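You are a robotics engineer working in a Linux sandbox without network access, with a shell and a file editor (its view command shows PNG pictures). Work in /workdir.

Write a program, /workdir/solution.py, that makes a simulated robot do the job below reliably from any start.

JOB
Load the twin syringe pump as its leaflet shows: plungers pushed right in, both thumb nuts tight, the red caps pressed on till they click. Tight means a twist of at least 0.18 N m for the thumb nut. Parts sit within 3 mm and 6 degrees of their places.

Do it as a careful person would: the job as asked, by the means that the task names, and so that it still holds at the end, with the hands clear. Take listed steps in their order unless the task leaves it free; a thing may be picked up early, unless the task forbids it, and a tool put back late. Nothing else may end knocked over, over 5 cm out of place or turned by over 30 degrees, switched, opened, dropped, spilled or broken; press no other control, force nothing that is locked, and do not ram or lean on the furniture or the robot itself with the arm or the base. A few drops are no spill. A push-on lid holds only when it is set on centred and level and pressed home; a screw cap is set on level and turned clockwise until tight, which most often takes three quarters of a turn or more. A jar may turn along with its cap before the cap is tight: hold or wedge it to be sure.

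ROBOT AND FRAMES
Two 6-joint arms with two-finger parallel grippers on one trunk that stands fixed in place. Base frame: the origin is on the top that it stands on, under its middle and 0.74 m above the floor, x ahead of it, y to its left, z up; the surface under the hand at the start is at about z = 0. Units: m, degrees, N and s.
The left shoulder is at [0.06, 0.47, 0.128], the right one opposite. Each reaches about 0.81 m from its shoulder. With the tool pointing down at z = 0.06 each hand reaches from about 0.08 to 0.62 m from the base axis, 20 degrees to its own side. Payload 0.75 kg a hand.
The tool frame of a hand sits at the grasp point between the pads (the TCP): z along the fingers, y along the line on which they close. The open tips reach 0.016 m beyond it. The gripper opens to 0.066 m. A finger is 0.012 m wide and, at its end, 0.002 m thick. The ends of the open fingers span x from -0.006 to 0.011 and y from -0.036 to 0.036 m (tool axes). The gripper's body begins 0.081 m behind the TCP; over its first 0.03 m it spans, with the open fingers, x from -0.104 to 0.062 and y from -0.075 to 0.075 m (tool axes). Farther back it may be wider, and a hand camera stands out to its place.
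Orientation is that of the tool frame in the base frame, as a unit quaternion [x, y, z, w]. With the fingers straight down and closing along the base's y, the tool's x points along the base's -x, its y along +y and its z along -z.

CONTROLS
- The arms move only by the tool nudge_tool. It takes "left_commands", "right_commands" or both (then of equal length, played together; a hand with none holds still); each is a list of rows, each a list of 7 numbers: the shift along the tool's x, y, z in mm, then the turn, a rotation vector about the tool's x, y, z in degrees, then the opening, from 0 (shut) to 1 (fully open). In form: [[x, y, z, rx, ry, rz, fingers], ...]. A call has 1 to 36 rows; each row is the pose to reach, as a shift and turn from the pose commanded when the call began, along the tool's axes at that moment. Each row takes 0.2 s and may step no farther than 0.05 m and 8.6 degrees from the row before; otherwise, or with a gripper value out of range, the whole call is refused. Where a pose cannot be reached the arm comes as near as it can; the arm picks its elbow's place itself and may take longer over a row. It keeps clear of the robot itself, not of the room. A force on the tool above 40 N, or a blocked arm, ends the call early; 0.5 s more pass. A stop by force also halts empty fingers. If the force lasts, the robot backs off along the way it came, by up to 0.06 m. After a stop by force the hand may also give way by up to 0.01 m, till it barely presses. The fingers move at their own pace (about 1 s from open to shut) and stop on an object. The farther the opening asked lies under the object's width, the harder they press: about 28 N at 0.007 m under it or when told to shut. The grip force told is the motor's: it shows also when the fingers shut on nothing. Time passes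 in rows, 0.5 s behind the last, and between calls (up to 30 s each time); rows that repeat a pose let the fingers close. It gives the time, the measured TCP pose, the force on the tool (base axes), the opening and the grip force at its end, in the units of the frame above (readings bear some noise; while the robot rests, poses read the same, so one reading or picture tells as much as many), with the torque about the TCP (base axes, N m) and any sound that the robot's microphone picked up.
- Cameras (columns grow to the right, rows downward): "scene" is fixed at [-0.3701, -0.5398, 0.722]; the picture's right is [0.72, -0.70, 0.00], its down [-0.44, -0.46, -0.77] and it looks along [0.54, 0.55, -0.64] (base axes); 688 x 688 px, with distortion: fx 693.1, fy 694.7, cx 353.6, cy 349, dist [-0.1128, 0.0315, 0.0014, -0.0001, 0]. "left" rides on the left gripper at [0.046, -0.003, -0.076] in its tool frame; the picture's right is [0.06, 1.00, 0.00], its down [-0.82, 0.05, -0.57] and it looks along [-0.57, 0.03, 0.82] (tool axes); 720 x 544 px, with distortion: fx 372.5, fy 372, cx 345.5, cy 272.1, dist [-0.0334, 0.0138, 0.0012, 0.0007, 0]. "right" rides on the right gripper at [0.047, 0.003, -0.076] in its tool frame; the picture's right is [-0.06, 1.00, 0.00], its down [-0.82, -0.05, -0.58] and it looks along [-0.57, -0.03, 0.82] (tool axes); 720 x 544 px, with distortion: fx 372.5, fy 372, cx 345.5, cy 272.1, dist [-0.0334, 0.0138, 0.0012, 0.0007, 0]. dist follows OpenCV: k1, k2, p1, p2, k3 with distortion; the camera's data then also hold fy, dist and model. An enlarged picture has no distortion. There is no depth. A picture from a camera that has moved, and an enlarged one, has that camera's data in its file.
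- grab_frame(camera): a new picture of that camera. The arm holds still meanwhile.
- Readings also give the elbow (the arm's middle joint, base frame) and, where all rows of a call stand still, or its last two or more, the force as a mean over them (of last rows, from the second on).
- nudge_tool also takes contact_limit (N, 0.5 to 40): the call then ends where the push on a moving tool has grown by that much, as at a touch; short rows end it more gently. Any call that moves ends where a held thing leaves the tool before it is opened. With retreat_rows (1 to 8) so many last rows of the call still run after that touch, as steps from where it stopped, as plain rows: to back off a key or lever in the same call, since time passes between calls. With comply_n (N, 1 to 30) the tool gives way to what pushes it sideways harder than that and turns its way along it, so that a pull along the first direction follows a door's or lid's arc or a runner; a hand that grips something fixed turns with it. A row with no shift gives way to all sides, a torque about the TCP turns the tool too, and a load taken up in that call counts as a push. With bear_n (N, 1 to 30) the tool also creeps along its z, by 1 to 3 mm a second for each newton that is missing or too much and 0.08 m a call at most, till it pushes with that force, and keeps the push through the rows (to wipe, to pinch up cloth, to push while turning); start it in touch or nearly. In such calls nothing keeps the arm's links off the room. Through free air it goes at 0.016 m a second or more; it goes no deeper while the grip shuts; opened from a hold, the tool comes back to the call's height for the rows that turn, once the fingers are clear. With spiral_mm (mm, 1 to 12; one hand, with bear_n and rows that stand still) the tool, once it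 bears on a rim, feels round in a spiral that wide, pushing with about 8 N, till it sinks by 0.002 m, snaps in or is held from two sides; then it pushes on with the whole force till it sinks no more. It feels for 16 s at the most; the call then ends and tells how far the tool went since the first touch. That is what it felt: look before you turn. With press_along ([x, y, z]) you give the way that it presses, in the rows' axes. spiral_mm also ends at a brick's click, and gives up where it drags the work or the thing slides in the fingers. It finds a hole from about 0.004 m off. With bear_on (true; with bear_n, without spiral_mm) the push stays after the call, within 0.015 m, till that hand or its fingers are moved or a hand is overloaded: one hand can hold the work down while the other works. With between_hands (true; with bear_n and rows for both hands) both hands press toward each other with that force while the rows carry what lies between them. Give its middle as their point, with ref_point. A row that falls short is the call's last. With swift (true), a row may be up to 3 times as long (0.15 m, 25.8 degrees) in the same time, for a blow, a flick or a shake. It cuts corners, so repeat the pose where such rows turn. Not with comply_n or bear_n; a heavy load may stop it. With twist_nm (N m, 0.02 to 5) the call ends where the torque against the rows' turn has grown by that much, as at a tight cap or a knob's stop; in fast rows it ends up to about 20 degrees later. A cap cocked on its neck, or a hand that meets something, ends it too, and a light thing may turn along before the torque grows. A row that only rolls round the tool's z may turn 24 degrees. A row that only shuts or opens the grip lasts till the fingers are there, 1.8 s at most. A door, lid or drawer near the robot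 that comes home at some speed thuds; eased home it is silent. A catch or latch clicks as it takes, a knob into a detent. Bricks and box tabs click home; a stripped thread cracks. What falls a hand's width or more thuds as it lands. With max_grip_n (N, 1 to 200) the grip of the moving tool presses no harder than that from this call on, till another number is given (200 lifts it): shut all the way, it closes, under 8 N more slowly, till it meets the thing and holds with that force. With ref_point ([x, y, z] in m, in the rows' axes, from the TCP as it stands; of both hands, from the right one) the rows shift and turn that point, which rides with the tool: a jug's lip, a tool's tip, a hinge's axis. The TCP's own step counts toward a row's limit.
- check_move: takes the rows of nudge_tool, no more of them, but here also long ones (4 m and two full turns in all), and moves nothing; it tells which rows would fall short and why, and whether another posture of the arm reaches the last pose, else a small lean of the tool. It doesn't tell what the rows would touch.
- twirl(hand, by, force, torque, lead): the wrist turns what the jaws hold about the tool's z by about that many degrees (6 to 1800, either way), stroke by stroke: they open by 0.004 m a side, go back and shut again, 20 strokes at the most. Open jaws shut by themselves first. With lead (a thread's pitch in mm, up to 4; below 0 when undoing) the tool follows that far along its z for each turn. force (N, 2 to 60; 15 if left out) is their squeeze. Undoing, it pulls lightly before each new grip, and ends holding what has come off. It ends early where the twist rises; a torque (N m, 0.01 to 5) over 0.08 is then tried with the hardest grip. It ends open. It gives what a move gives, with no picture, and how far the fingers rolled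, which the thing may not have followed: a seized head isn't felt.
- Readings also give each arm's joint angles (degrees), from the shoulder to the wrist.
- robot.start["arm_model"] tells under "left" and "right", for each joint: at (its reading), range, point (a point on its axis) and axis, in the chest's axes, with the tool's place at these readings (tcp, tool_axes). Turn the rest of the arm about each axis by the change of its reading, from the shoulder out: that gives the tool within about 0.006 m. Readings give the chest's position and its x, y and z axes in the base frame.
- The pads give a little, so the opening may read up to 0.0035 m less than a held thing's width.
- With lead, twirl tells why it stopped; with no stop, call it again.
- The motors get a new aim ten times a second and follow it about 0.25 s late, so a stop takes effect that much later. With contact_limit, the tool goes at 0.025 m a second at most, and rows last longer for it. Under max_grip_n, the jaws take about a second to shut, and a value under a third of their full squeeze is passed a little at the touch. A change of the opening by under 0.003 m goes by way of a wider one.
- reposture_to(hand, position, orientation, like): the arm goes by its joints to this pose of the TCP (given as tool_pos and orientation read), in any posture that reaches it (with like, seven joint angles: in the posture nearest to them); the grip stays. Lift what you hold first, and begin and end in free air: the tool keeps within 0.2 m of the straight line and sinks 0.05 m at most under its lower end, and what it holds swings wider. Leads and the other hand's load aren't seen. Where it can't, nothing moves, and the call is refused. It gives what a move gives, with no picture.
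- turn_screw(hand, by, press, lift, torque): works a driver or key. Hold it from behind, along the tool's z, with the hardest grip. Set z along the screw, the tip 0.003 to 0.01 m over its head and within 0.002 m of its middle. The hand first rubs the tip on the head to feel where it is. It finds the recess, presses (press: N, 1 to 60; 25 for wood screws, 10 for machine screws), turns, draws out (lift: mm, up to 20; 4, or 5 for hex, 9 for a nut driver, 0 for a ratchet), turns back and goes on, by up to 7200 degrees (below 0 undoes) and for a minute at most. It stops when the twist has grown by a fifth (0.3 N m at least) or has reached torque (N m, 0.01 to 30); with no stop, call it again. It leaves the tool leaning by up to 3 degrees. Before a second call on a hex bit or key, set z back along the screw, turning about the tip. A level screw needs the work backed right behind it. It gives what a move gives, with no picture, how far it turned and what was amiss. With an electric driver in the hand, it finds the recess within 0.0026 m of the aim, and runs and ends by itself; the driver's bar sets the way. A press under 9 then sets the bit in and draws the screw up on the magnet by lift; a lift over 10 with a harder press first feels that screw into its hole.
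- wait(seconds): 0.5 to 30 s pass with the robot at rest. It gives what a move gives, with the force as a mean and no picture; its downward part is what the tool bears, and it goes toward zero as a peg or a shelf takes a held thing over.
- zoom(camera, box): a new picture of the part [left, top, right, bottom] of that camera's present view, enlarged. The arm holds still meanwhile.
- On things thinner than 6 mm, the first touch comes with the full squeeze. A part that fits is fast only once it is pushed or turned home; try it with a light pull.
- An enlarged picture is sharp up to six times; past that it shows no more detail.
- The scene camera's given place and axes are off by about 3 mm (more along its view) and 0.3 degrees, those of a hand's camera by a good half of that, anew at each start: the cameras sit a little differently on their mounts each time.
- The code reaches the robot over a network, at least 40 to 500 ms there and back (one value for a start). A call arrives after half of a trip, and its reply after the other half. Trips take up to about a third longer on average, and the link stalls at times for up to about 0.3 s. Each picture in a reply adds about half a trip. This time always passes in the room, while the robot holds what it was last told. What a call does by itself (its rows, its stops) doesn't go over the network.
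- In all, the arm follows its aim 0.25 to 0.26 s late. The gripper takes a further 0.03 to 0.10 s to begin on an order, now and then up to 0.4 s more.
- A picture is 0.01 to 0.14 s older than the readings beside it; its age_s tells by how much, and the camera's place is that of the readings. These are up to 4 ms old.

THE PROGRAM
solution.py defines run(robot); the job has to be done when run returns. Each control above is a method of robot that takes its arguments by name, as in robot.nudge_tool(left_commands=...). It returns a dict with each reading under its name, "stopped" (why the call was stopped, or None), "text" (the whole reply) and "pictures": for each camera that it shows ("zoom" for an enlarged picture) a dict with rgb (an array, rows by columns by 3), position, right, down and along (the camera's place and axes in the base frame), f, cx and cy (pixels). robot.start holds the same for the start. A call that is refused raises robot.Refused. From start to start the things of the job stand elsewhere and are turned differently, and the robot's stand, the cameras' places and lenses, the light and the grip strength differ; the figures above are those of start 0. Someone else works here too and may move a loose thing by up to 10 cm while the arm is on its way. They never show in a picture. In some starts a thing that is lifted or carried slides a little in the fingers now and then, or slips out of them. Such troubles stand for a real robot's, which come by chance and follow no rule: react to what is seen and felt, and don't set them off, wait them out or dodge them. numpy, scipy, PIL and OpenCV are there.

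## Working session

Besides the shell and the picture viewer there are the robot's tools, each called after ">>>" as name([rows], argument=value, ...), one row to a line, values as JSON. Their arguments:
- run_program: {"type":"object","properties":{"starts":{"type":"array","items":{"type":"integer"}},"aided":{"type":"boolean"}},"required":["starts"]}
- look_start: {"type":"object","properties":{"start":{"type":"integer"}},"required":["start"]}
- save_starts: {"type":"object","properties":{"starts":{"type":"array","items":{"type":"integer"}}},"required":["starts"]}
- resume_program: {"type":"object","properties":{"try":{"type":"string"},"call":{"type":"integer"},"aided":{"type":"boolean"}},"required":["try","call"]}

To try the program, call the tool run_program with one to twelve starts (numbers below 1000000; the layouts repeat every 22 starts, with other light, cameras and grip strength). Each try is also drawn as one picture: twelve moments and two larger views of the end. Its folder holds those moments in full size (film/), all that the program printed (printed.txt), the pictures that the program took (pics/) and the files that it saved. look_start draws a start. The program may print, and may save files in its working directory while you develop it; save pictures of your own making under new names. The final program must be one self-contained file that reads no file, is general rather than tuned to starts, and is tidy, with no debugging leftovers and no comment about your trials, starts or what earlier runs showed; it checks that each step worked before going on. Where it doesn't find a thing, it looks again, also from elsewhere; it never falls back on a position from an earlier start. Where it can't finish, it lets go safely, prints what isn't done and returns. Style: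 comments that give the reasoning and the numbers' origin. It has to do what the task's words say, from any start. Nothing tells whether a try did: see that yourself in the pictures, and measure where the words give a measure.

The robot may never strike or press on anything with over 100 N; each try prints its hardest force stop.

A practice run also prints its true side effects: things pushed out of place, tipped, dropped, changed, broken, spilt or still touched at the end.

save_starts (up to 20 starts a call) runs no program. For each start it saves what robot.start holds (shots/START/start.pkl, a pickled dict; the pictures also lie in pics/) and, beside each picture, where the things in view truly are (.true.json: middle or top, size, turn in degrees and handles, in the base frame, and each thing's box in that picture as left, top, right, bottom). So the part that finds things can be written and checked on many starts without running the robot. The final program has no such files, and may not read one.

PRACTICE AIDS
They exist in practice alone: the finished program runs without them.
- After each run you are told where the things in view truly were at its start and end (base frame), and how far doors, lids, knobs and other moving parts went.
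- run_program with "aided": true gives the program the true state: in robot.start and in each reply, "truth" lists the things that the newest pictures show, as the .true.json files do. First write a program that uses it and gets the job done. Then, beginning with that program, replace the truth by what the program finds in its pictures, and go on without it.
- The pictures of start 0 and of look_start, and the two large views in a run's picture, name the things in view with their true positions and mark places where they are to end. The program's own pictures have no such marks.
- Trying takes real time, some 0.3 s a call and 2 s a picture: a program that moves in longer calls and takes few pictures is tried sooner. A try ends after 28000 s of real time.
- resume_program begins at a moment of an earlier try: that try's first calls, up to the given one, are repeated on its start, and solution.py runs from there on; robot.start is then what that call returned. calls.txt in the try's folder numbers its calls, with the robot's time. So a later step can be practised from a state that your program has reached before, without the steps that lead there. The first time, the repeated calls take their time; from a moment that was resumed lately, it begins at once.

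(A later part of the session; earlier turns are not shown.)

```bash
cd /workdir && ls -la . src dev runs && wc -l src/* dev/*.py
```

```text
.:
total 112
drwxr-xr-x  8 agent agent  4096 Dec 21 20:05 .
drwxr-xr-x 22 root  root   4096 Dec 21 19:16 ..
-rwxr-xr-x  1 agent agent   433 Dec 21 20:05 build.sh
drwxr-xr-x  3 agent agent  4096 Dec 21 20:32 dev
drwxr-xr-x  2 agent agent  4096 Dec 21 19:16 pics
drwxr-xr-x 17 agent agent  4096 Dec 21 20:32 runs
drwxr-xr-x 13 agent agent  4096 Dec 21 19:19 shots
-rw-r--r--  1 agent agent 72571 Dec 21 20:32 solution.py
drwxr-xr-x  2 agent agent  4096 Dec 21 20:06 src
drwxr-xr-x  3 agent agent  4096 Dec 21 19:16 start0

dev:
total 144
drwxr-xr-x 3 agent agent  4096 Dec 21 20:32 .
drwxr-xr-x 8 agent agent  4096 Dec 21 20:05 ..
-rw-r--r-- 1 agent agent  3000 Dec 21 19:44 P.json
drwxr-xr-x 2 agent agent  4096 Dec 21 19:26 __pycache__
-rw-r--r-- 1 agent agent  2693 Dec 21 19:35 ba.py
-rw-r--r-- 1 agent agent 16370 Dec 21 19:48 err.pkl
-rw-r--r-- 1 agent agent 10394 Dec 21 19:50 err7.pkl
-rw-r--r-- 1 agent agent 10394 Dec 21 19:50 err8.pkl
-rw-r--r-- 1 agent agent  4745 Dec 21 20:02 geometry_old.py
-rw-r--r-- 1 agent agent  2664 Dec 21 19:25 kin.py
-rwxr-xr-x 1 agent agent    50 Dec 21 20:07 last.sh
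-rw-r--r-- 1 agent agent  1734 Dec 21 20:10 lib.py
-rw-r--r-- 1 agent agent   923 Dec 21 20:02 lib0.py
-rw-r--r-- 1 agent agent  4535 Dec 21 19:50 models_dev.py
-rw-r--r-- 1 agent agent  3807 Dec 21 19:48 mount.pkl
-rw-r--r-- 1 agent agent   970 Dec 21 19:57 plot.py
-rw-r--r-- 1 agent agent   813 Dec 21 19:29 sheet.py
-rw-r--r-- 1 agent agent  5498 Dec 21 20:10 tail.py
-rw-r--r-- 1 agent agent   542 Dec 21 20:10 v.py
-rw-r--r-- 1 agent agent 16305 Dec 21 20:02 vision_old.py
-rw-r--r-- 1 agent agent  1200 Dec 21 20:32 x1.py
-rw-r--r-- 1 agent agent  1760 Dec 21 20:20 x2.py
-rw-r--r-- 1 agent agent   354 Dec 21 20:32 x3.py

runs:
total 68
drwxr-xr-x 17 agent agent 4096 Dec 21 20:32 .
drwxr-xr-x  8 agent agent 4096 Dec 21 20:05 ..
drwxr-xr-x  4 agent agent 4096 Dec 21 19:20 002_start0
drwxr-xr-x  4 agent agent 4096 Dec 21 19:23 003_start0
drwxr-xr-x  4 agent agent 4096 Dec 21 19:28 004_start7
drwxr-xr-x  4 agent agent 4096 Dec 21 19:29 004_start8
drwxr-xr-x  4 agent agent 4096 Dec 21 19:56 005_start0
drwxr-xr-x  4 agent agent 4096 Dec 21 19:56 005_start3
drwxr-xr-x  4 agent agent 4096 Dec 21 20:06 006_start0
drwxr-xr-x  4 agent agent 4096 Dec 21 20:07 007_start0
drwxr-xr-x  6 agent agent 4096 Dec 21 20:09 008_start0
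drwxr-xr-x  4 agent agent 4096 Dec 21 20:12 009_start2
drwxr-xr-x  4 agent agent 4096 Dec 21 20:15 010_start2
drwxr-xr-x  4 agent agent 4096 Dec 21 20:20 011_start2
drwxr-xr-x  4 agent agent 4096 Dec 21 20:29 012_start2
drwxr-xr-x  4 agent agent 4096 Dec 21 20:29 012_start4
drwxr-xr-x  6 agent agent 4096 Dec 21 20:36 013_start0

src:
total 88
drwxr-xr-x 2 agent agent  4096 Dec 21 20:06 .
drwxr-xr-x 8 agent agent  4096 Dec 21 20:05 ..
-rw-r--r-- 1 agent agent  5639 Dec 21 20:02 10_geometry.py
-rw-r--r-- 1 agent agent  8126 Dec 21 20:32 20_models.py
-rw-r--r-- 1 agent agent 15268 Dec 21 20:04 30_vision.py
-rw-r--r-- 1 agent agent  3119 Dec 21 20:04 35_belief.py
-rw-r--r-- 1 agent agent 12555 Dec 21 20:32 40_arm.py
-rw-r--r-- 1 agent agent  5437 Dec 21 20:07 45_world.py
-rw-r--r-- 1 agent agent 10772 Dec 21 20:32 50_plan.py
-rw-r--r-- 1 agent agent  4580 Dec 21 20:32 60_task.py
   157 src/10_geometry.py
   138 src/20_models.py
   280 src/30_vision.py
    79 src/35_belief.py
   229 src/40_arm.py
    95 src/45_world.py
   190 src/50_plan.py
    98 src/60_task.py
    44 dev/ba.py
   137 dev/geometry_old.py
    63 dev/kin.py
    29 dev/lib.py
    15 dev/lib0.py
    60 dev/models_dev.py
    14 dev/plot.py
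    14 dev/sheet.py
    83 dev/tail.py
     9 dev/v.py
   303 dev/vision_old.py
    23 dev/x1.py
    26 dev/x2.py
     7 dev/x3.py
  2093 total
```

```bash
cd /workdir && cat src/00* src/10_geometry.py src/20_models.py
```

```text
import itertools

import cv2
import numpy as np
from scipy.spatial.transform import Rotation

MM = 0.001
X, Y, Z = np.eye(3)


# ----------------------------------------------------------------------------------------------
# Geometry. Poses are 4 x 4 matrices; a twist is (shift in m, turn in rad) in a pose's own axes.
# ----------------------------------------------------------------------------------------------

def rot(axis, degrees):
    return cv2.Rodrigues(np.radians(degrees) * np.asarray(axis, float))[0]


def frame(R=np.eye(3), p=(0, 0, 0)):
    T = np.eye(4)
    T[:3, :3], T[:3, 3] = R, p
    return T


def shift(p):
    return frame(p=p)


def spin(axis, degrees):
    return frame(rot(axis, degrees))


def inv(T):
    return frame(T[:3, :3].T, -T[:3, :3].T @ T[:3, 3])


def apply(T, points):
    return np.asarray(points) @ np.swapaxes(T[..., :3, :3], -1, -2) + (T[:, None, :3, 3] if T.ndim > 2
                                                                      else T[:3, 3])


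def skew(v):
    return np.cross(np.eye(3), np.asarray(v)[..., None, :])


def from_twist(twist):
    """The screw motion of a twist, or of each in an array of them."""
    turn = np.linalg.norm(twist[..., 3:], axis=-1)[..., None, None] + 1e-7
    K = skew(twist[..., 3:]) / turn
    T = np.tile(np.eye(4), twist.shape[:-1] + (1, 1))
    T[..., :3, :3] += np.sin(turn) * K + (1 - np.cos(turn)) * K @ K
    swept = np.eye(3) + (1 - np.cos(turn)) / turn * K + (1 - np.sin(turn) / turn) * K @ K
    T[..., :3, 3:] = swept @ twist[..., :3, None]
    return T


def step_between(A, B):
    """Shift (m) and rotation vector (rad) from pose A to pose B, in A's axes."""
    D = inv(A) @ B
    return np.r_[D[:3, 3], Rotation.from_matrix(D[:3, :3]).as_rotvec()]


def between(A, B, share):
    step = step_between(A, B) * share
    return A @ frame(cv2.Rodrigues(step[3:])[0], step[:3])


def adjoint(T):
    """Carries a twist from the axes of T to the axes that T is given in."""
    R = T[:3, :3]
    return np.block([[R, skew(T[:3, 3]) @ R], [np.zeros((3, 3)), R]])


def apart(A, B):
    """Distance (m) and angle (degrees) between two poses."""
    step = step_between(A, B)
    return np.linalg.norm(step[:3]), np.degrees(np.linalg.norm(step[3:]))


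def unit(v):
    return np.asarray(v) / (np.linalg.norm(v, axis=-1, keepdims=True) + 1e-12)


def angle(a, b):
    return np.degrees(np.arccos(np.clip(unit(a) @ unit(b), -1, 1)))


def turn_onto(a, b):
    """The smallest rotation that takes direction a to direction b."""
    return rot(unit(np.cross(a, b)), angle(a, b))


def heading(v):
    return np.degrees(np.arctan2(v[1], v[0]))


def spread(mm, degrees):
    """Covariance of a twist from standard deviations (one number, or one an axis)."""
    return np.diag(np.r_[np.ones(3) * mm * MM, np.radians(np.ones(3) * degrees)] ** 2)


class Solid:
    """A convex piece of a model, lofted through rings (mm) with equally many corners."""

    def __init__(self, paint, *rings):
        self.paint = paint
        self.corners = np.concatenate(rings) * MM
        n, layers = len(rings[0]), len(rings)
        faces = [list(range(n)), list(range(n * (layers - 1), n * layers))]
        for k, i in itertools.product(range(layers - 1), range(n)):
            j = (i + 1) % n
            faces.append([k * n + i, k * n + j, k * n + n + j, k * n + n + i])
        self.middle = self.corners.mean(0)
        self.radius = np.linalg.norm(self.corners - self.middle, axis=1).max()
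        normals, offsets, sides = [], [], {}
        for f, face in enumerate(faces):
            p = self.corners[face]
            normal = unit(np.cross(p - p[0], np.roll(p, -1, 0) - p[0]).sum(0) * 1e6)
            normal *= np.sign(normal @ (p.mean(0) - self.middle))
            normals.append(normal)
            offsets.append(normal @ p.mean(0))
            for edge in zip(face, face[1:] + face[:1]):
                sides.setdefault(tuple(sorted(edge)), []).append(f)
        self.normals, self.offsets = np.array(normals), np.array(offsets)
        self.edges, self.sides = np.array(list(sides)), np.array(list(sides.values()))
        # Faces that meet at under 35 degrees stand for a smooth surface: no line shows there.
        a, b = self.normals[self.sides.T]
        self.sharp = (a * b).sum(1) < np.cos(np.radians(35))

    def pierce(self, origin, rays):
        """How far along each ray the solid begins (inf for a miss), and at which face."""
        slope = rays @ self.normals.T
        slope[np.abs(slope) < 1e-12] = 1e-12
        reach = (self.offsets - self.normals @ origin) / slope
        entering = np.where(slope < 0, reach, -np.inf)
        first, last = entering.max(1), np.where(slope > 0, reach, np.inf).min(1)
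        return np.where((first < last) & (first > 0), first, np.inf), entering.argmax(1)

    def distance(self, points):
        """Distance from the solid (a lower bound near its edges); negative inside."""
        return (points @ self.normals.T - self.offsets).max(-1)


def rectangle(x0, x1, y0, y1, z):
    return np.array([[x0, y0, z], [x1, y0, z], [x1, y1, z], [x0, y1, z]], float)


def box(paint, x0, x1, y0, y1, z0, z1):
    return Solid(paint, rectangle(x0, x1, y0, y1, z0), rectangle(x0, x1, y0, y1, z1))


def turned(paint, profile, axis='y', at=(0, 0), sides=32):
    """A body of revolution; profile lists (place along the axis, radius)."""
    a = np.arange(sides) * 2 * np.pi / sides
    order = [0, 2, 1] if axis == 'y' else [0, 1, 2]
    return Solid(paint, *[np.c_[at[0] + r * np.cos(a), at[1] + r * np.sin(a), np.full(sides, h)]
                          [:, order] for h, r in profile])
# ----------------------------------------------------------------------------------------------
# Models, in mm, measured on the things themselves with the hand cameras.
# ----------------------------------------------------------------------------------------------

# Colours (red, green, blue) in even light. Steel mirrors its surroundings and has none of its own.
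PAINTS = {
    'mat': (.33, .46, .40), 'board': (.5, .5, .5), 'dark': (.17, .17, .17), 'black': (.04, .04, .04),
    'white': (.82, .8, .73), 'bright': (.75, .75, .75), 'glass': (.58, .6, .58),
    'blue': (.17, .26, .5), 'red': (.72, .17, .14), 'orange': (.88, .46, .18),
    'green': (.2, .48, .29), 'steel': None, 'hole': None}


class Shape:
    """A kind of thing: `solids` as the cameras see it, `bulk` as the hands must go round it.

    `rests` are the turns with which it can lie; they become poses on the plane z = 0.
    """

    def __init__(self, name, solids, bulk, rests=(np.eye(4),)):
        self.name, self.solids, self.bulk = name, solids, bulk
        self.corners = np.concatenate([solid.corners for solid in bulk])
        self.middle = (self.corners.min(0) + self.corners.max(0)) / 2
        self.rests = [shift(-np.r_[apply(turn, self.middle)[:2], apply(turn, self.corners)[:, 2].min()]) @ turn
                      for turn in rests]


def pump_shape():
    """Origin in the middle of the case's bottom, on 7 mm feet; y points the way the nozzles do."""
    def rounded(inset, z):
        turns = np.radians([quarter + a for quarter in (0, 90, 180, 270) for a in (0, 30, 60, 90)])
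        centres = np.repeat([[1, 1], [-1, 1], [-1, -1], [1, -1]], 4, 0) * [57.5, 120]
        return np.c_[centres + (5 - inset) * np.c_[np.cos(turns), np.sin(turns)], np.full(16, z)]
    top = 45.4
    case = Solid('white', rounded(0, 0), *[rounded(4.9 * (1 - np.cos(a)), top - 4.9 * (1 - np.sin(a)))
                                           for a in np.radians([0, 30, 60, 90])])
    saddles = []
    for y in ((0, 22), (64.1, 74)):
        saddles.append(box('dark', -54, 54, *y, top, 61.6))
        saddles += [Solid('dark', rectangle(*foot, *y, 61.6), rectangle(*crest, *y, 73.1))
                    for foot, crest in (((-54, -34), (-54, -45.8)), ((-34, 34), (-22.2, 22.2)),
                                        ((34, 54), (45.8, 54)))]
    plate = Solid('steel', rectangle(-54, 54, -10.9, -6.1, top), rectangle(-54, 54, -10.9, -6.1, 63.6),
                  rectangle(-54, 54, -10.9, -8, 66))
    carriage = [box('dark', -53.8, 53.8, -81.9, -51.4, top, 58.7),
                box('dark', -45.8, 45.8, -108, -100.4, top, 58.6)]
    posts, studs = [], []
    for y, a, b, (foot, shoulder, head) in ((12, 10, 4, (73.1, 90.5, 92.3)),
                                            (-66.2, 4, 9, (58.7, 76.5, 79))):
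        posts.append(Solid('steel', *[rectangle(-a + c, a - c, y - b + c, y + b - c, z)
                                      for c, z in ((0, foot), (0, shoulder), (1.5, head))]))
        studs.append(turned('steel', [(head, 2.9), (104.5, 2.9), (105.5, 2)], 'z', (0, y), 16))
    rods = [turned('steel', [(-100.4, r), (-10.9, r)], 'y', (x, 51.8), 16)
            for x, r in ((-39, 2), (0, 4), (39, 2))]
    bulk = [box('white', -62.5, 62.5, -125, 125, -7, top), box('steel', -41, 41, -100, -11, top, 54),
            box('steel', -3, 3, 9, 15, 90, 108), box('steel', -3, 3, -69, -63, 79, 108), plate]
    return Shape('pump', [case, plate] + saddles + carriage + posts + studs + rods,
                 bulk + saddles + carriage + posts)


def board_shape():
    """The board on which barrels, plungers and caps are laid out, with its rails."""
    solids = [box('board', -109.5, 109.5, -159.5, 159.5, 0, 10), box('dark', -95, -20, -28, -12, 10, 22.7)]
    for y in ((54, 62), (118, 126)):
        solids += [box('dark', -100, -10, *y, 10, 23.4), box('dark', 5, 95, *y, 10, 24.5)]
    return Shape('board', solids, solids)


def pinch(point, depth, yaws, leans):
    """Tool poses that pinch at this point, the fingertips going `depth` past it.

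    The pads' middle is 2 mm along the tool's x and their ends are 16 mm along its z. A lean turns
    the tool about the line on which it closes, which the pads allow on flat and round sides alike.
    """
    return [shift(np.array(point) * MM) @ spin(Z, yaw) @ spin(Y, 180 - lean)
            @ shift(np.array([-2, 0, depth - 16 - 5 * abs(np.sin(np.radians(lean)))]) * MM)
            for yaw in yaws for lean in leans]


class Part(Shape):
    """A loose part: `twins` are the turns that leave it the same, `grips` the tool poses on it."""

    def __init__(self, name, solids, bulk, rests, width, grips, twins):
        super().__init__(name, solids, bulk, rests)
        self.width, self.grips, self.twins = width * MM, np.array(grips), np.array(twins)


def round_part(name, pieces, hole, tilts, width, grips):
    """A part turned about y, its origin in the end that faces the pump's carriage."""
    solids = [turned(paint, profile) for paint, profile in pieces]
    solids += [turned('hole', [(-.02, hole), (0, hole)])] if hole else []
    bulk = [turned(paint, [profile[0], profile[-1]], sides=8) for paint, profile in pieces]
    return Part(name, solids, bulk, [spin(X, tilt) for tilt in tilts], width, grips,
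                [spin(Y, a) for a in range(0, 360, 10)])


def flipped(axis, height):
    return shift(Z * height / 2 * MM) @ spin(axis, 180) @ shift(-Z * height / 2 * MM)


LEANS = range(-50, 51, 5)
PUMP, BOARD = pump_shape(), board_shape()
BARREL = round_part(
    'barrel', [('blue', [(0, 14.8), (3.9, 14.8)]), ('glass', [(3.9, 9.5), (81.1, 9.5)]),
               ('blue', [(81.1, 9.4), (85.1, 9.4)]), ('blue', [(85.1, 4.9), (91.4, 4.9)]),
               ('steel', [(91.4, 2), (98.5, 2)])],
    9.4, (-3.8,), 19, pinch((0, 48, 0), 9, (90, -90), LEANS))  # held between the two saddles
PLUNGER = round_part(
    'plunger', [('blue', [(0, 10.8), (4.8, 10.8)]), ('bright', [(4.8, 6.8), (113.4, 6.8)]),
                ('white', [(113.4, 7.1), (123.8, 7.1), (125, 6)])],
    0, (-1.8,), 13.5, pinch((0, 20, 0), 9, (90, -90), LEANS))  # held on the 40 mm that stay out of the barrel
CAP = round_part(
    'cap', [('red', [(0, 6), (.5, 6.45), (21.3, 6.45), (21.8, 6)])],
    4.3, (0, 90, -90), 13, pinch((0, 13, 0), 4.5, (90, -90), LEANS))  # its rail is 6 mm under its axis
BAR = Part(
    'clamp bar', [box('orange', -47.9, 47.9, -7.9, 7.9, 0, 8.2), box('hole', -10.6, 10.6, -4.7, 4.7, -.02, 8.22)],
    [box('orange', x, x + 24, -8, 8, 0, 8.2) for x in range(-48, 48, 24)],
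    [np.eye(4), spin(X, 90)], 16, pinch((0, 0, 4), 2.5, (0, 180), LEANS), [np.eye(4), spin(Z, 180), flipped(X, 8.2), flipped(Y, 8.2)])
YOKE = Part(
    'yoke', [box('green', -52, 52, -13.9, 14.8, 0, 34.6), box('green', -52, 52, 14.8, 29.9, 29.1, 34.6),
             box('black', -4.7, 4.7, -9.7, 9.7, -.02, 34.62)]
    + [box('green', *x, 24.6, 29.9, 0, 29.1) for x in ((-52, -43.4), (-24.7, 24.7), (43.4, 52))],
    [box('green', x, x + 26, -14, 30, 0, 34.6) for x in range(-52, 52, 26)],
    [np.eye(4), spin(X, 180), spin(X, 90), spin(X, -90)], 44, pinch((0, 8, 19), 4, (0, 180), LEANS), [np.eye(4)])
NUT = Part(
    'thumb nut', [turned('dark', [(0, 12.8), (13.4, 12.8)], 'z'), turned('black', [(-.02, 3.3), (13.42, 3.3)], 'z', sides=16)],
    [turned('dark', [(0, 13), (13.4, 13)], 'z', sides=8)],
    [np.eye(4), spin(X, 90)], 26, [grip @ shift(2 * MM * X) for grip in pinch((0, 0, 7), 4, (0,), (0,))],  # on the wrist's axis
    [flip @ spin(Z, a) for flip in (np.eye(4), flipped(X, 13.4)) for a in range(0, 360, 15)])


def finger_solids(opening):
    """The two fingers in the tool's frame; the first of each three is its pointed end."""
    h = opening / MM / 2 - 0.15
    sections = [rectangle(-2, 8, h, h + 1.6, 16), rectangle(-15.7, 15.8, h + 3.8, h + 17.2, -22),
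                rectangle(-30, 22, h + 7.8, h + 34, -62), rectangle(-10, 22, h + 10, h + 40, -38),
                rectangle(-30, 25, h + 8, h + 40, -64)]
    return [Solid('black', sections[a] * [1, side, 1], sections[b] * [1, side, 1])
            for side in (1, -1) for a, b in ((0, 1), (1, 2), (3, 4))]cat: 'src/00*': No such file or directory
```

```bash
cd /workdir && cat src/30_vision.py src/35_belief.py
```

```text
# ----------------------------------------------------------------------------------------------
# Vision: the models' edges are projected into a picture and pulled onto the edges found there.
# ----------------------------------------------------------------------------------------------

# Brightness and two colour differences. Shading changes brightness most, so colour counts more.
CHANNELS = np.array([[.33, .33, .33], [1.5, -1.5, 0], [-.75, -.75, 1.5]], np.float32)
COLOURS = np.array([CHANNELS @ (rgb or (0, 0, 0)) for rgb in PAINTS.values()])
PLAIN = np.array([rgb is not None for rgb in PAINTS.values()])
PAINT_INDEX = {paint: i for i, paint in enumerate(PAINTS)}


class Picture:
    """An enlarged picture: these have no distortion, so a pinhole camera describes them."""

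    def __init__(self, shot):
        self.rgb = np.asarray(shot['rgb'])
        self.f, self.centre = float(shot['f']), np.array([shot['cx'], shot['cy']], float)
        axes = np.array([shot['right'], shot['down'], shot['along']], float).T
        self.given = frame(Rotation.from_matrix(axes).as_matrix(), shot['position'])
        self.size = np.array(self.rgb.shape[1::-1])
        # Scaled so that the picture's bright parts are about as bright as the paints' table has it.
        exposure = 0.75 / max(np.percentile(self.rgb[::8, ::8], 90), 40)
        self.channels = self.rgb.astype(np.float32) @ CHANNELS.T * np.float32(exposure)
        self.hidden = np.zeros(self.rgb.shape[:2], np.uint8)

    def project(self, points):
        return points[..., :2] / np.maximum(points[..., 2:], 1e-3) * self.f + self.centre

    def rays(self, pixels):
        return np.c_[(pixels - self.centre) / self.f, np.ones(len(pixels))]

    def silhouette(self, solids, pose):
        mask = np.zeros(self.rgb.shape[:2], np.uint8)
        for solid in solids:
            points = apply(pose, solid.corners)
            if points[:, 2].min() > 0.002:
                hull = cv2.convexHull(np.clip(self.project(points), -3e4, 3e4).astype(np.int32))
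                cv2.fillConvexPoly(mask, hull, 1)
        return mask

    def hide(self, solids, pose, margin):
        grown = cv2.dilate(self.silhouette(solids, pose), np.ones((2 * margin + 1,) * 2, np.uint8))
        self.hidden |= grown

    def shows(self, pixels, margin=4):
        inside = np.all((pixels > margin) & (pixels < self.size - 1 - margin), -1)
        u = np.clip(pixels, 0, self.size - 1).astype(int)
        return inside & (self.hidden[u[..., 1], u[..., 0]] == 0)

    def takes_in(self, shape, pose):
        """Whether any of a shape at this pose (camera's frame) may lie in the picture."""
        points = apply(pose, shape.corners)
        pixels = self.project(points[points[:, 2] > 0.01])
        return len(pixels) > 0 and np.all((pixels.max(0) > 0) & (pixels.min(0) < self.size))

    def slopes(self, blur):
        """Steps of the channels along columns and rows, on a grid half the blur (px) wide."""
        cell = blur / 2
        small = cv2.resize(self.channels, None, fx=1 / cell, fy=1 / cell,
                           interpolation=cv2.INTER_AREA)
        small = cv2.GaussianBlur(small, (0, 0), 1.2)
        steps = np.dstack([cv2.Sobel(small, cv2.CV_32F, 1, 0), cv2.Sobel(small, cv2.CV_32F, 0, 1)])
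        hidden = cv2.resize(self.hidden, small.shape[1::-1], interpolation=cv2.INTER_NEAREST)
        steps[cv2.dilate(hidden, np.ones((3, 3), np.uint8)) > 0] = 0
        steps[[0, -1]] = steps[:, [0, -1]] = 0
        return steps / 2, cell


def cast(picture, placed, pixels):
    """Depth, paint and surface normal of what the models put at these pixels."""
    depth = np.full(len(pixels), np.inf)
    paint, normal = np.full(len(pixels), PAINT_INDEX['mat']), np.zeros((len(pixels), 3))
    rays = picture.rays(pixels)
    for solids, pose in placed:
        R, origin = pose[:3, :3], inv(pose)[:3, 3]
        for solid in solids:
            outline = picture.project(apply(pose, solid.corners))
            near = np.flatnonzero(np.all((pixels >= outline.min(0)) & (pixels <= outline.max(0)), 1))
            if len(near):
                reach, face = solid.pierce(origin, rays[near] @ R)
                nearer = reach < depth[near]
                hit = near[nearer]
                depth[hit], paint[hit] = reach[nearer], PAINT_INDEX[solid.paint]
                normal[hit] = solid.normals[face[nearer]] @ R.T
    return depth, paint, normal


def edge_points(picture, solids, pose, gap, reach):
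    """Points about gap px apart on a model's outlines and creases, with their directions."""
    eye = inv(pose)[:3, 3]
    ends = []
    for solid in solids:
        facing = (solid.normals @ eye > solid.offsets)[solid.sides].sum(1)
        ends.append(solid.corners[solid.edges[(facing == 1) | (facing == 2) & solid.sharp]])
    ends = np.concatenate(ends)
    ends = ends[apply(pose, ends)[:, :, 2].min(1) > 0.01]
    a, b = picture.project(apply(pose, ends)).transpose(1, 0, 2)
    length = np.linalg.norm(b - a, axis=1)
    run = np.r_[0, np.cumsum(np.minimum(length, 2000))]
    marks = np.arange(gap / 2, run[-1], gap)
    edge = np.searchsorted(run, marks) - 1
    along = ends[edge, 1] - ends[edge, 0]
    points = ends[edge, 0] + along * ((marks - run[edge]) / np.diff(run)[edge])[:, None]
    pixels = picture.project(apply(pose, points))
    keep = np.all((pixels > -reach) & (pixels < picture.size + reach), 1)
    return points[keep], unit(b - a)[edge[keep]] @ [[0, 1], [-1, 0]]


class Edges:
    """Visible edge points of the chosen models, each with the change of colour expected across."""

    def __init__(self, picture, placed, chosen, gap=7.0, reach=0):
        found = [edge_points(picture, *placed[i], gap, reach) for i in chosen]
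        body = np.concatenate([np.full(len(p), i) for i, (p, _) in zip(chosen, found)])
        points, across = (np.concatenate(a) for a in zip(*found))
        seen = np.concatenate([apply(placed[i][1], p) for i, (p, _) in zip(chosen, found)])
        u = picture.project(seen)
        depth, paint, normal = cast(picture, placed, np.r_[u, u - 2 * across, u + 2 * across])
        _, before, after = paint.reshape(3, -1)
        bend = (normal[len(u):2 * len(u)] * normal[2 * len(u):]).sum(1)
        change = COLOURS[after] - COLOURS[before]
        signed = PLAIN[before] & PLAIN[after] & (np.linalg.norm(change, axis=1) > 0.12)
        keep = (depth[:len(u)] > seen[:, 2] - 0.4 * MM) & ((before != after) | (bend < 0.85))
        if not reach:
            keep &= picture.shows(u)
        self.body, self.points, self.across = body[keep], points[keep], across[keep]
        self.change, self.signed = unit(change[keep]), signed[keep]
        # Creases and shiny steel may show or not, as the light has it: they count less.
        self.weight = np.where(self.signed, 1.0, 0.3)

    def peaks(self, picture, pixels, reach):
        """The three clearest edges across each point: their offsets (px) and strengths (0 to 1)."""
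        steps = np.arange(-reach - 2, reach + 3)
        along = self.across @ [[0, 1], [-1, 0]]
        profile = 0
        for side in (-1.5, 0, 1.5):
            u = (pixels + side * along)[:, None] + steps[:, None] * self.across[:, None]
            profile = profile + cv2.remap(picture.channels, u.astype(np.float32), None,
                                          cv2.INTER_LINEAR, borderMode=cv2.BORDER_REPLICATE) / 3
        step = profile[:, 2:] - profile[:, :-2]
        step = np.where(self.signed[:, None], np.einsum('nkc,nc->nk', step, self.change),
                        np.linalg.norm(step * [1, .5, .5], axis=2))
        a, b, c = step[:, :-2], step[:, 1:-1], step[:, 2:]
        offset = steps[2:-2] + 0.5 * (a - c) / np.minimum(a - 2 * b + c, -1e-9)
        height = np.where((b > a) & (b >= c) & (b > 0), b, 0)
        best = np.argsort(-height, 1)[:, :3]
        offset, height = (np.take_along_axis(v, best, 1) for v in (offset, height))
        # 0.04 is a step a few times the grain; a weak peak beside a strong one is its echo.
        strength = height ** 2 / (height ** 2 + 0.04 ** 2) * np.sqrt(height / (height[:, :1] + 1e-9))
        return np.where(height > 0, offset, 0), strength


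class Fit:
    """Corrects the poses of the models in a picture, held by what was known before.

    `things` lists (solids, pose in the camera's frame). The unknowns z are scaled to be standard
    normal beforehand, and moves[i] @ z is the twist that corrects thing i.
    """

    def __init__(self, picture, things, moves):
        self.picture, self.things, self.moves = picture, things, moves
        self.identity = np.eye(moves.shape[2])
        self.z, self.covariance = np.zeros(moves.shape[2]), self.identity
        self.support, self.count = np.zeros(len(things)), np.zeros(len(things))

    def placed(self):
        corrections = from_twist(self.moves @ self.z)
        return [(solids, pose @ T) for (solids, pose), T in zip(self.things, corrections)]

    def linearise(self, edges):
        """The edge points' pixels, and how these move with the unknowns."""
        seen, moves = np.zeros((len(edges.body), 3)), np.zeros((len(edges.body), 3, len(self.z)))
        for i, (_, pose) in enumerate(self.placed()):
            mine = edges.body == i
            points = edges.points[mine]
            seen[mine] = apply(pose, points)
            moves[mine] = pose[:3, :3] @ (self.moves[i, :3] - skew(points) @ self.moves[i, 3:])
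        depth = np.maximum(seen[:, 2], 1e-3)[:, None, None]
        flow = (moves[:, :2] - seen[:, :2, None] / depth * moves[:, 2:]) * self.picture.f / depth
        return self.picture.project(seen), flow

    def pixels(self, edges, pick, tries):
        """Where the picked edge points fall for each of many values of the unknowns."""
        seen = np.zeros((len(tries), len(pick), 3), np.float32)
        for i in np.unique(edges.body[pick]):
            mine = edges.body[pick] == i
            poses = self.things[i][1] @ from_twist(tries @ self.moves[i].T)
            seen[:, mine] = apply(poses, edges.points[pick[mine]])
        return self.picture.project(seen)

    def search(self, chosen, guesses):
        """Values of the unknowns that put the edges on like edges, tried from blurred to sharp."""
        rng = np.random.default_rng(0)
        edges = Edges(self.picture, self.placed(), chosen, 6.0, reach=80)
        if len(edges.body) < 8:
            return []
        # A small thing gets more than its share of the points.
        share = edges.weight / np.sqrt(np.bincount(edges.body)[edges.body])
        pick = rng.choice(len(share), min(len(share), 260), False, share / share.sum())
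        across, signed, weight = edges.across[pick], edges.signed[pick], edges.weight[pick]
        change = np.where(signed[:, None], edges.change[pick], X)
        wanted = np.c_[change * across[:, :1], change * across[:, 1:]].astype(np.float32)
        flow = self.linearise(edges)[1][pick]
        motion = np.einsum('nak,nal->kl', flow, flow) / len(pick)
        blur = float(np.clip(np.sqrt(np.trace(motion)) / 4, 3, 14))
        kept, doubt = self.z[None], self.identity * 1.5
        while True:
            noise = rng.standard_normal((len(kept), 1800 // len(kept), len(self.z)))
            noise[:, 0] = 0
            tries = (kept[:, None] + noise @ np.linalg.cholesky(doubt).T).reshape(-1, len(self.z))
            slopes, cell = self.picture.slopes(blur)
            u = (self.pixels(edges, pick, tries) + 0.5) / cell
            u = np.clip(u, 0, np.array(slopes.shape[1::-1]) - 1).astype(int)
            step = np.einsum('hnc,nc->hn', slopes[u[..., 1], u[..., 0]], wanted)
            step = np.where(signed, step, np.abs(step))
            score = (step / (np.abs(step) + 0.15)) @ weight / weight.sum() - 0.002 * (tries ** 2).sum(1)
            last = blur <= 3
            tries, kept = tries[np.argsort(-score)[:400]], []
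            while len(tries) and len(kept) < (guesses if last else 15):
                kept.append(tries[0])
                away = tries - tries[0]
                tries = tries[((away @ motion) * away).sum(1) > (7 if last else blur) ** 2]
            if last:
                return kept
            kept = np.array(kept)
            doubt = np.linalg.inv(self.identity + motion / (0.55 * blur) ** 2)
            blur = max(blur / 1.6, 3)

    def refine(self, chosen, reaches=(16, 10, 4)):
        """Robust least squares on the distances across the edges; gives the share of them met.

        Parallel edges lie close together on these things, and some mix of them always fits. So
        each round starts from several places and keeps the one that meets the most edges.
        """
        rng = np.random.default_rng(0)
        self.support, self.count = np.zeros(len(self.things)), np.zeros(len(self.things))
        for reach in reaches:
            edges = Edges(self.picture, self.placed(), chosen)
            if len(edges.body) < 8:
                return 0.0
            pixels, flow = self.linearise(edges)
            slope = np.einsum('nak,na->nk', flow, edges.across)
            offsets, strength = edges.peaks(self.picture, pixels, reach)
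            doubt = np.linalg.inv(self.identity + slope.T @ slope / len(slope) / (reach / 5) ** 2)
            steps = rng.standard_normal((16 if reach > 6 else 1, len(self.z)))
            steps = steps @ np.linalg.cholesky(doubt).T
            steps[0] = 0

            def belief(width):
                misses = offsets - (steps @ slope.T)[..., None]
                return strength * np.exp(-0.5 * (misses / width) ** 2)
            for width in np.geomspace(max(reach / 3, 2), 1.0, 7):
                beliefs = belief(width)
                aim = offsets[np.arange(len(offsets)), beliefs.argmax(2)]
                # Neighbouring points share their errors, so each counts as if 1.5 px off.
                weighted = slope.T * (beliefs.max(2) * edges.weight / 1.5 ** 2)[:, None]
                normal = weighted @ slope + self.identity
                steps = np.linalg.solve(normal, weighted @ aim[..., None] - self.z[:, None])[..., 0]
            met, ends = belief(1.5).max(2) * edges.weight, self.z + steps
            merit = met.sum(1) - 0.3 * (ends ** 2).sum(1)
            best = merit.argmax()
            self.z, self.covariance = ends[best], np.linalg.inv(normal[best])
        self.count = np.bincount(edges.body, edges.weight, len(self.things))
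        self.support = np.bincount(edges.body, met[best], len(self.things)) / (self.count + 1e-9)
        return merit[best] / (edges.weight.sum() + 10)

    def solve(self, chosen, good=0.72, guesses=4):
        """Refines from where the things were expected, then from a search's guesses till good."""
        def guessed():
            yield self.z
            self.z = np.zeros(len(self.z))
            yield from self.search(chosen, guesses)
        results = []
        for guess in guessed():
            self.z = guess
            results.append((self.refine(chosen), self.z, self.covariance, self.support, self.count))
            if results[-1][0] > good and self.support[self.count > 10].min(initial=1) > 0.6:
                break
        score, self.z, self.covariance, self.support, self.count = max(results, key=lambda r: r[0])
        return score
# ----------------------------------------------------------------------------------------------
# Belief: one Kalman filter holds the errors of both arms, of the cameras and of every pose.
# The arms truly lie degrees from their readings, so only what a picture shows of two things
# together is exact; the filter's covariance carries that from one picture to the next move.
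# ----------------------------------------------------------------------------------------------

class Belief:
    def __init__(self):
        self.covariance, self.members = np.zeros((0, 0)), []

    def enrol(self, member, size):
        self.members.append(member)
        self.covariance = np.pad(self.covariance, (0, size))
        return slice(len(self.covariance) - size, len(self.covariance))

    def reset(self, slot, doubt):
        self.covariance[slot] = self.covariance[:, slot] = 0
        self.covariance[slot, slot] = doubt

    def gain(self, slopes):
        """How the state follows the standard normal unknowns that span these functions of it."""
        variances, axes = np.linalg.eigh(slopes @ self.covariance @ slopes.T)
        open_ = variances > 1e-10
        return self.covariance @ slopes.T @ axes[:, open_] / np.sqrt(variances[open_])

    def correct(self, change):
        for member in self.members:
            member.correct(change[member.slot])

    def narrow(self, gain, remaining):
        self.covariance -= gain @ (np.eye(len(remaining)) - remaining) @ gain.T


class Body:
    """An uncertain pose, in the base frame or in that of a parent: a hand, or the pump."""

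    def __init__(self, belief, name, shape=None):
        self.belief, self.name, self.shape = belief, name, shape
        self.slot = belief.enrol(self, 6)
        self.local = self.parent = None

    @property
    def found(self):
        return self.local is not None

    def put(self, pose, doubt, parent=None):
        """Starts anew from this pose in the base frame; the doubt is in its own axes."""
        self.local, self.parent = inv(parent.pose()) @ pose if parent else pose, parent
        self.belief.reset(self.slot, doubt)

    def lose(self):
        self.local = self.parent = None

    def loosen(self, doubt):
        self.belief.covariance[self.slot, self.slot] += doubt

    def pose(self):
        return self.parent.pose() @ self.local if self.parent else self.local

    def middle(self):
        return apply(self.pose(), self.shape.middle)

    def slope(self):
        """The twist of this pose for each unit of the filter's state."""
        slope = np.zeros((6, len(self.belief.covariance)))
        if self.parent:
            slope += adjoint(inv(self.local)) @ self.parent.slope()
        slope[:, self.slot] += np.eye(6)
        return slope

    def correct(self, change):
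        if self.found:
            self.local = self.local @ from_twist(change)


def lying(pose, slide, turn, rock=0.5):
    """The doubt of a pose that may slide (mm) and turn (degrees) on what bears it."""
    own = adjoint(frame(pose[:3, :3].T))
    return own @ spread([slide, slide, rock], [rock, rock, turn]) @ own.T
```

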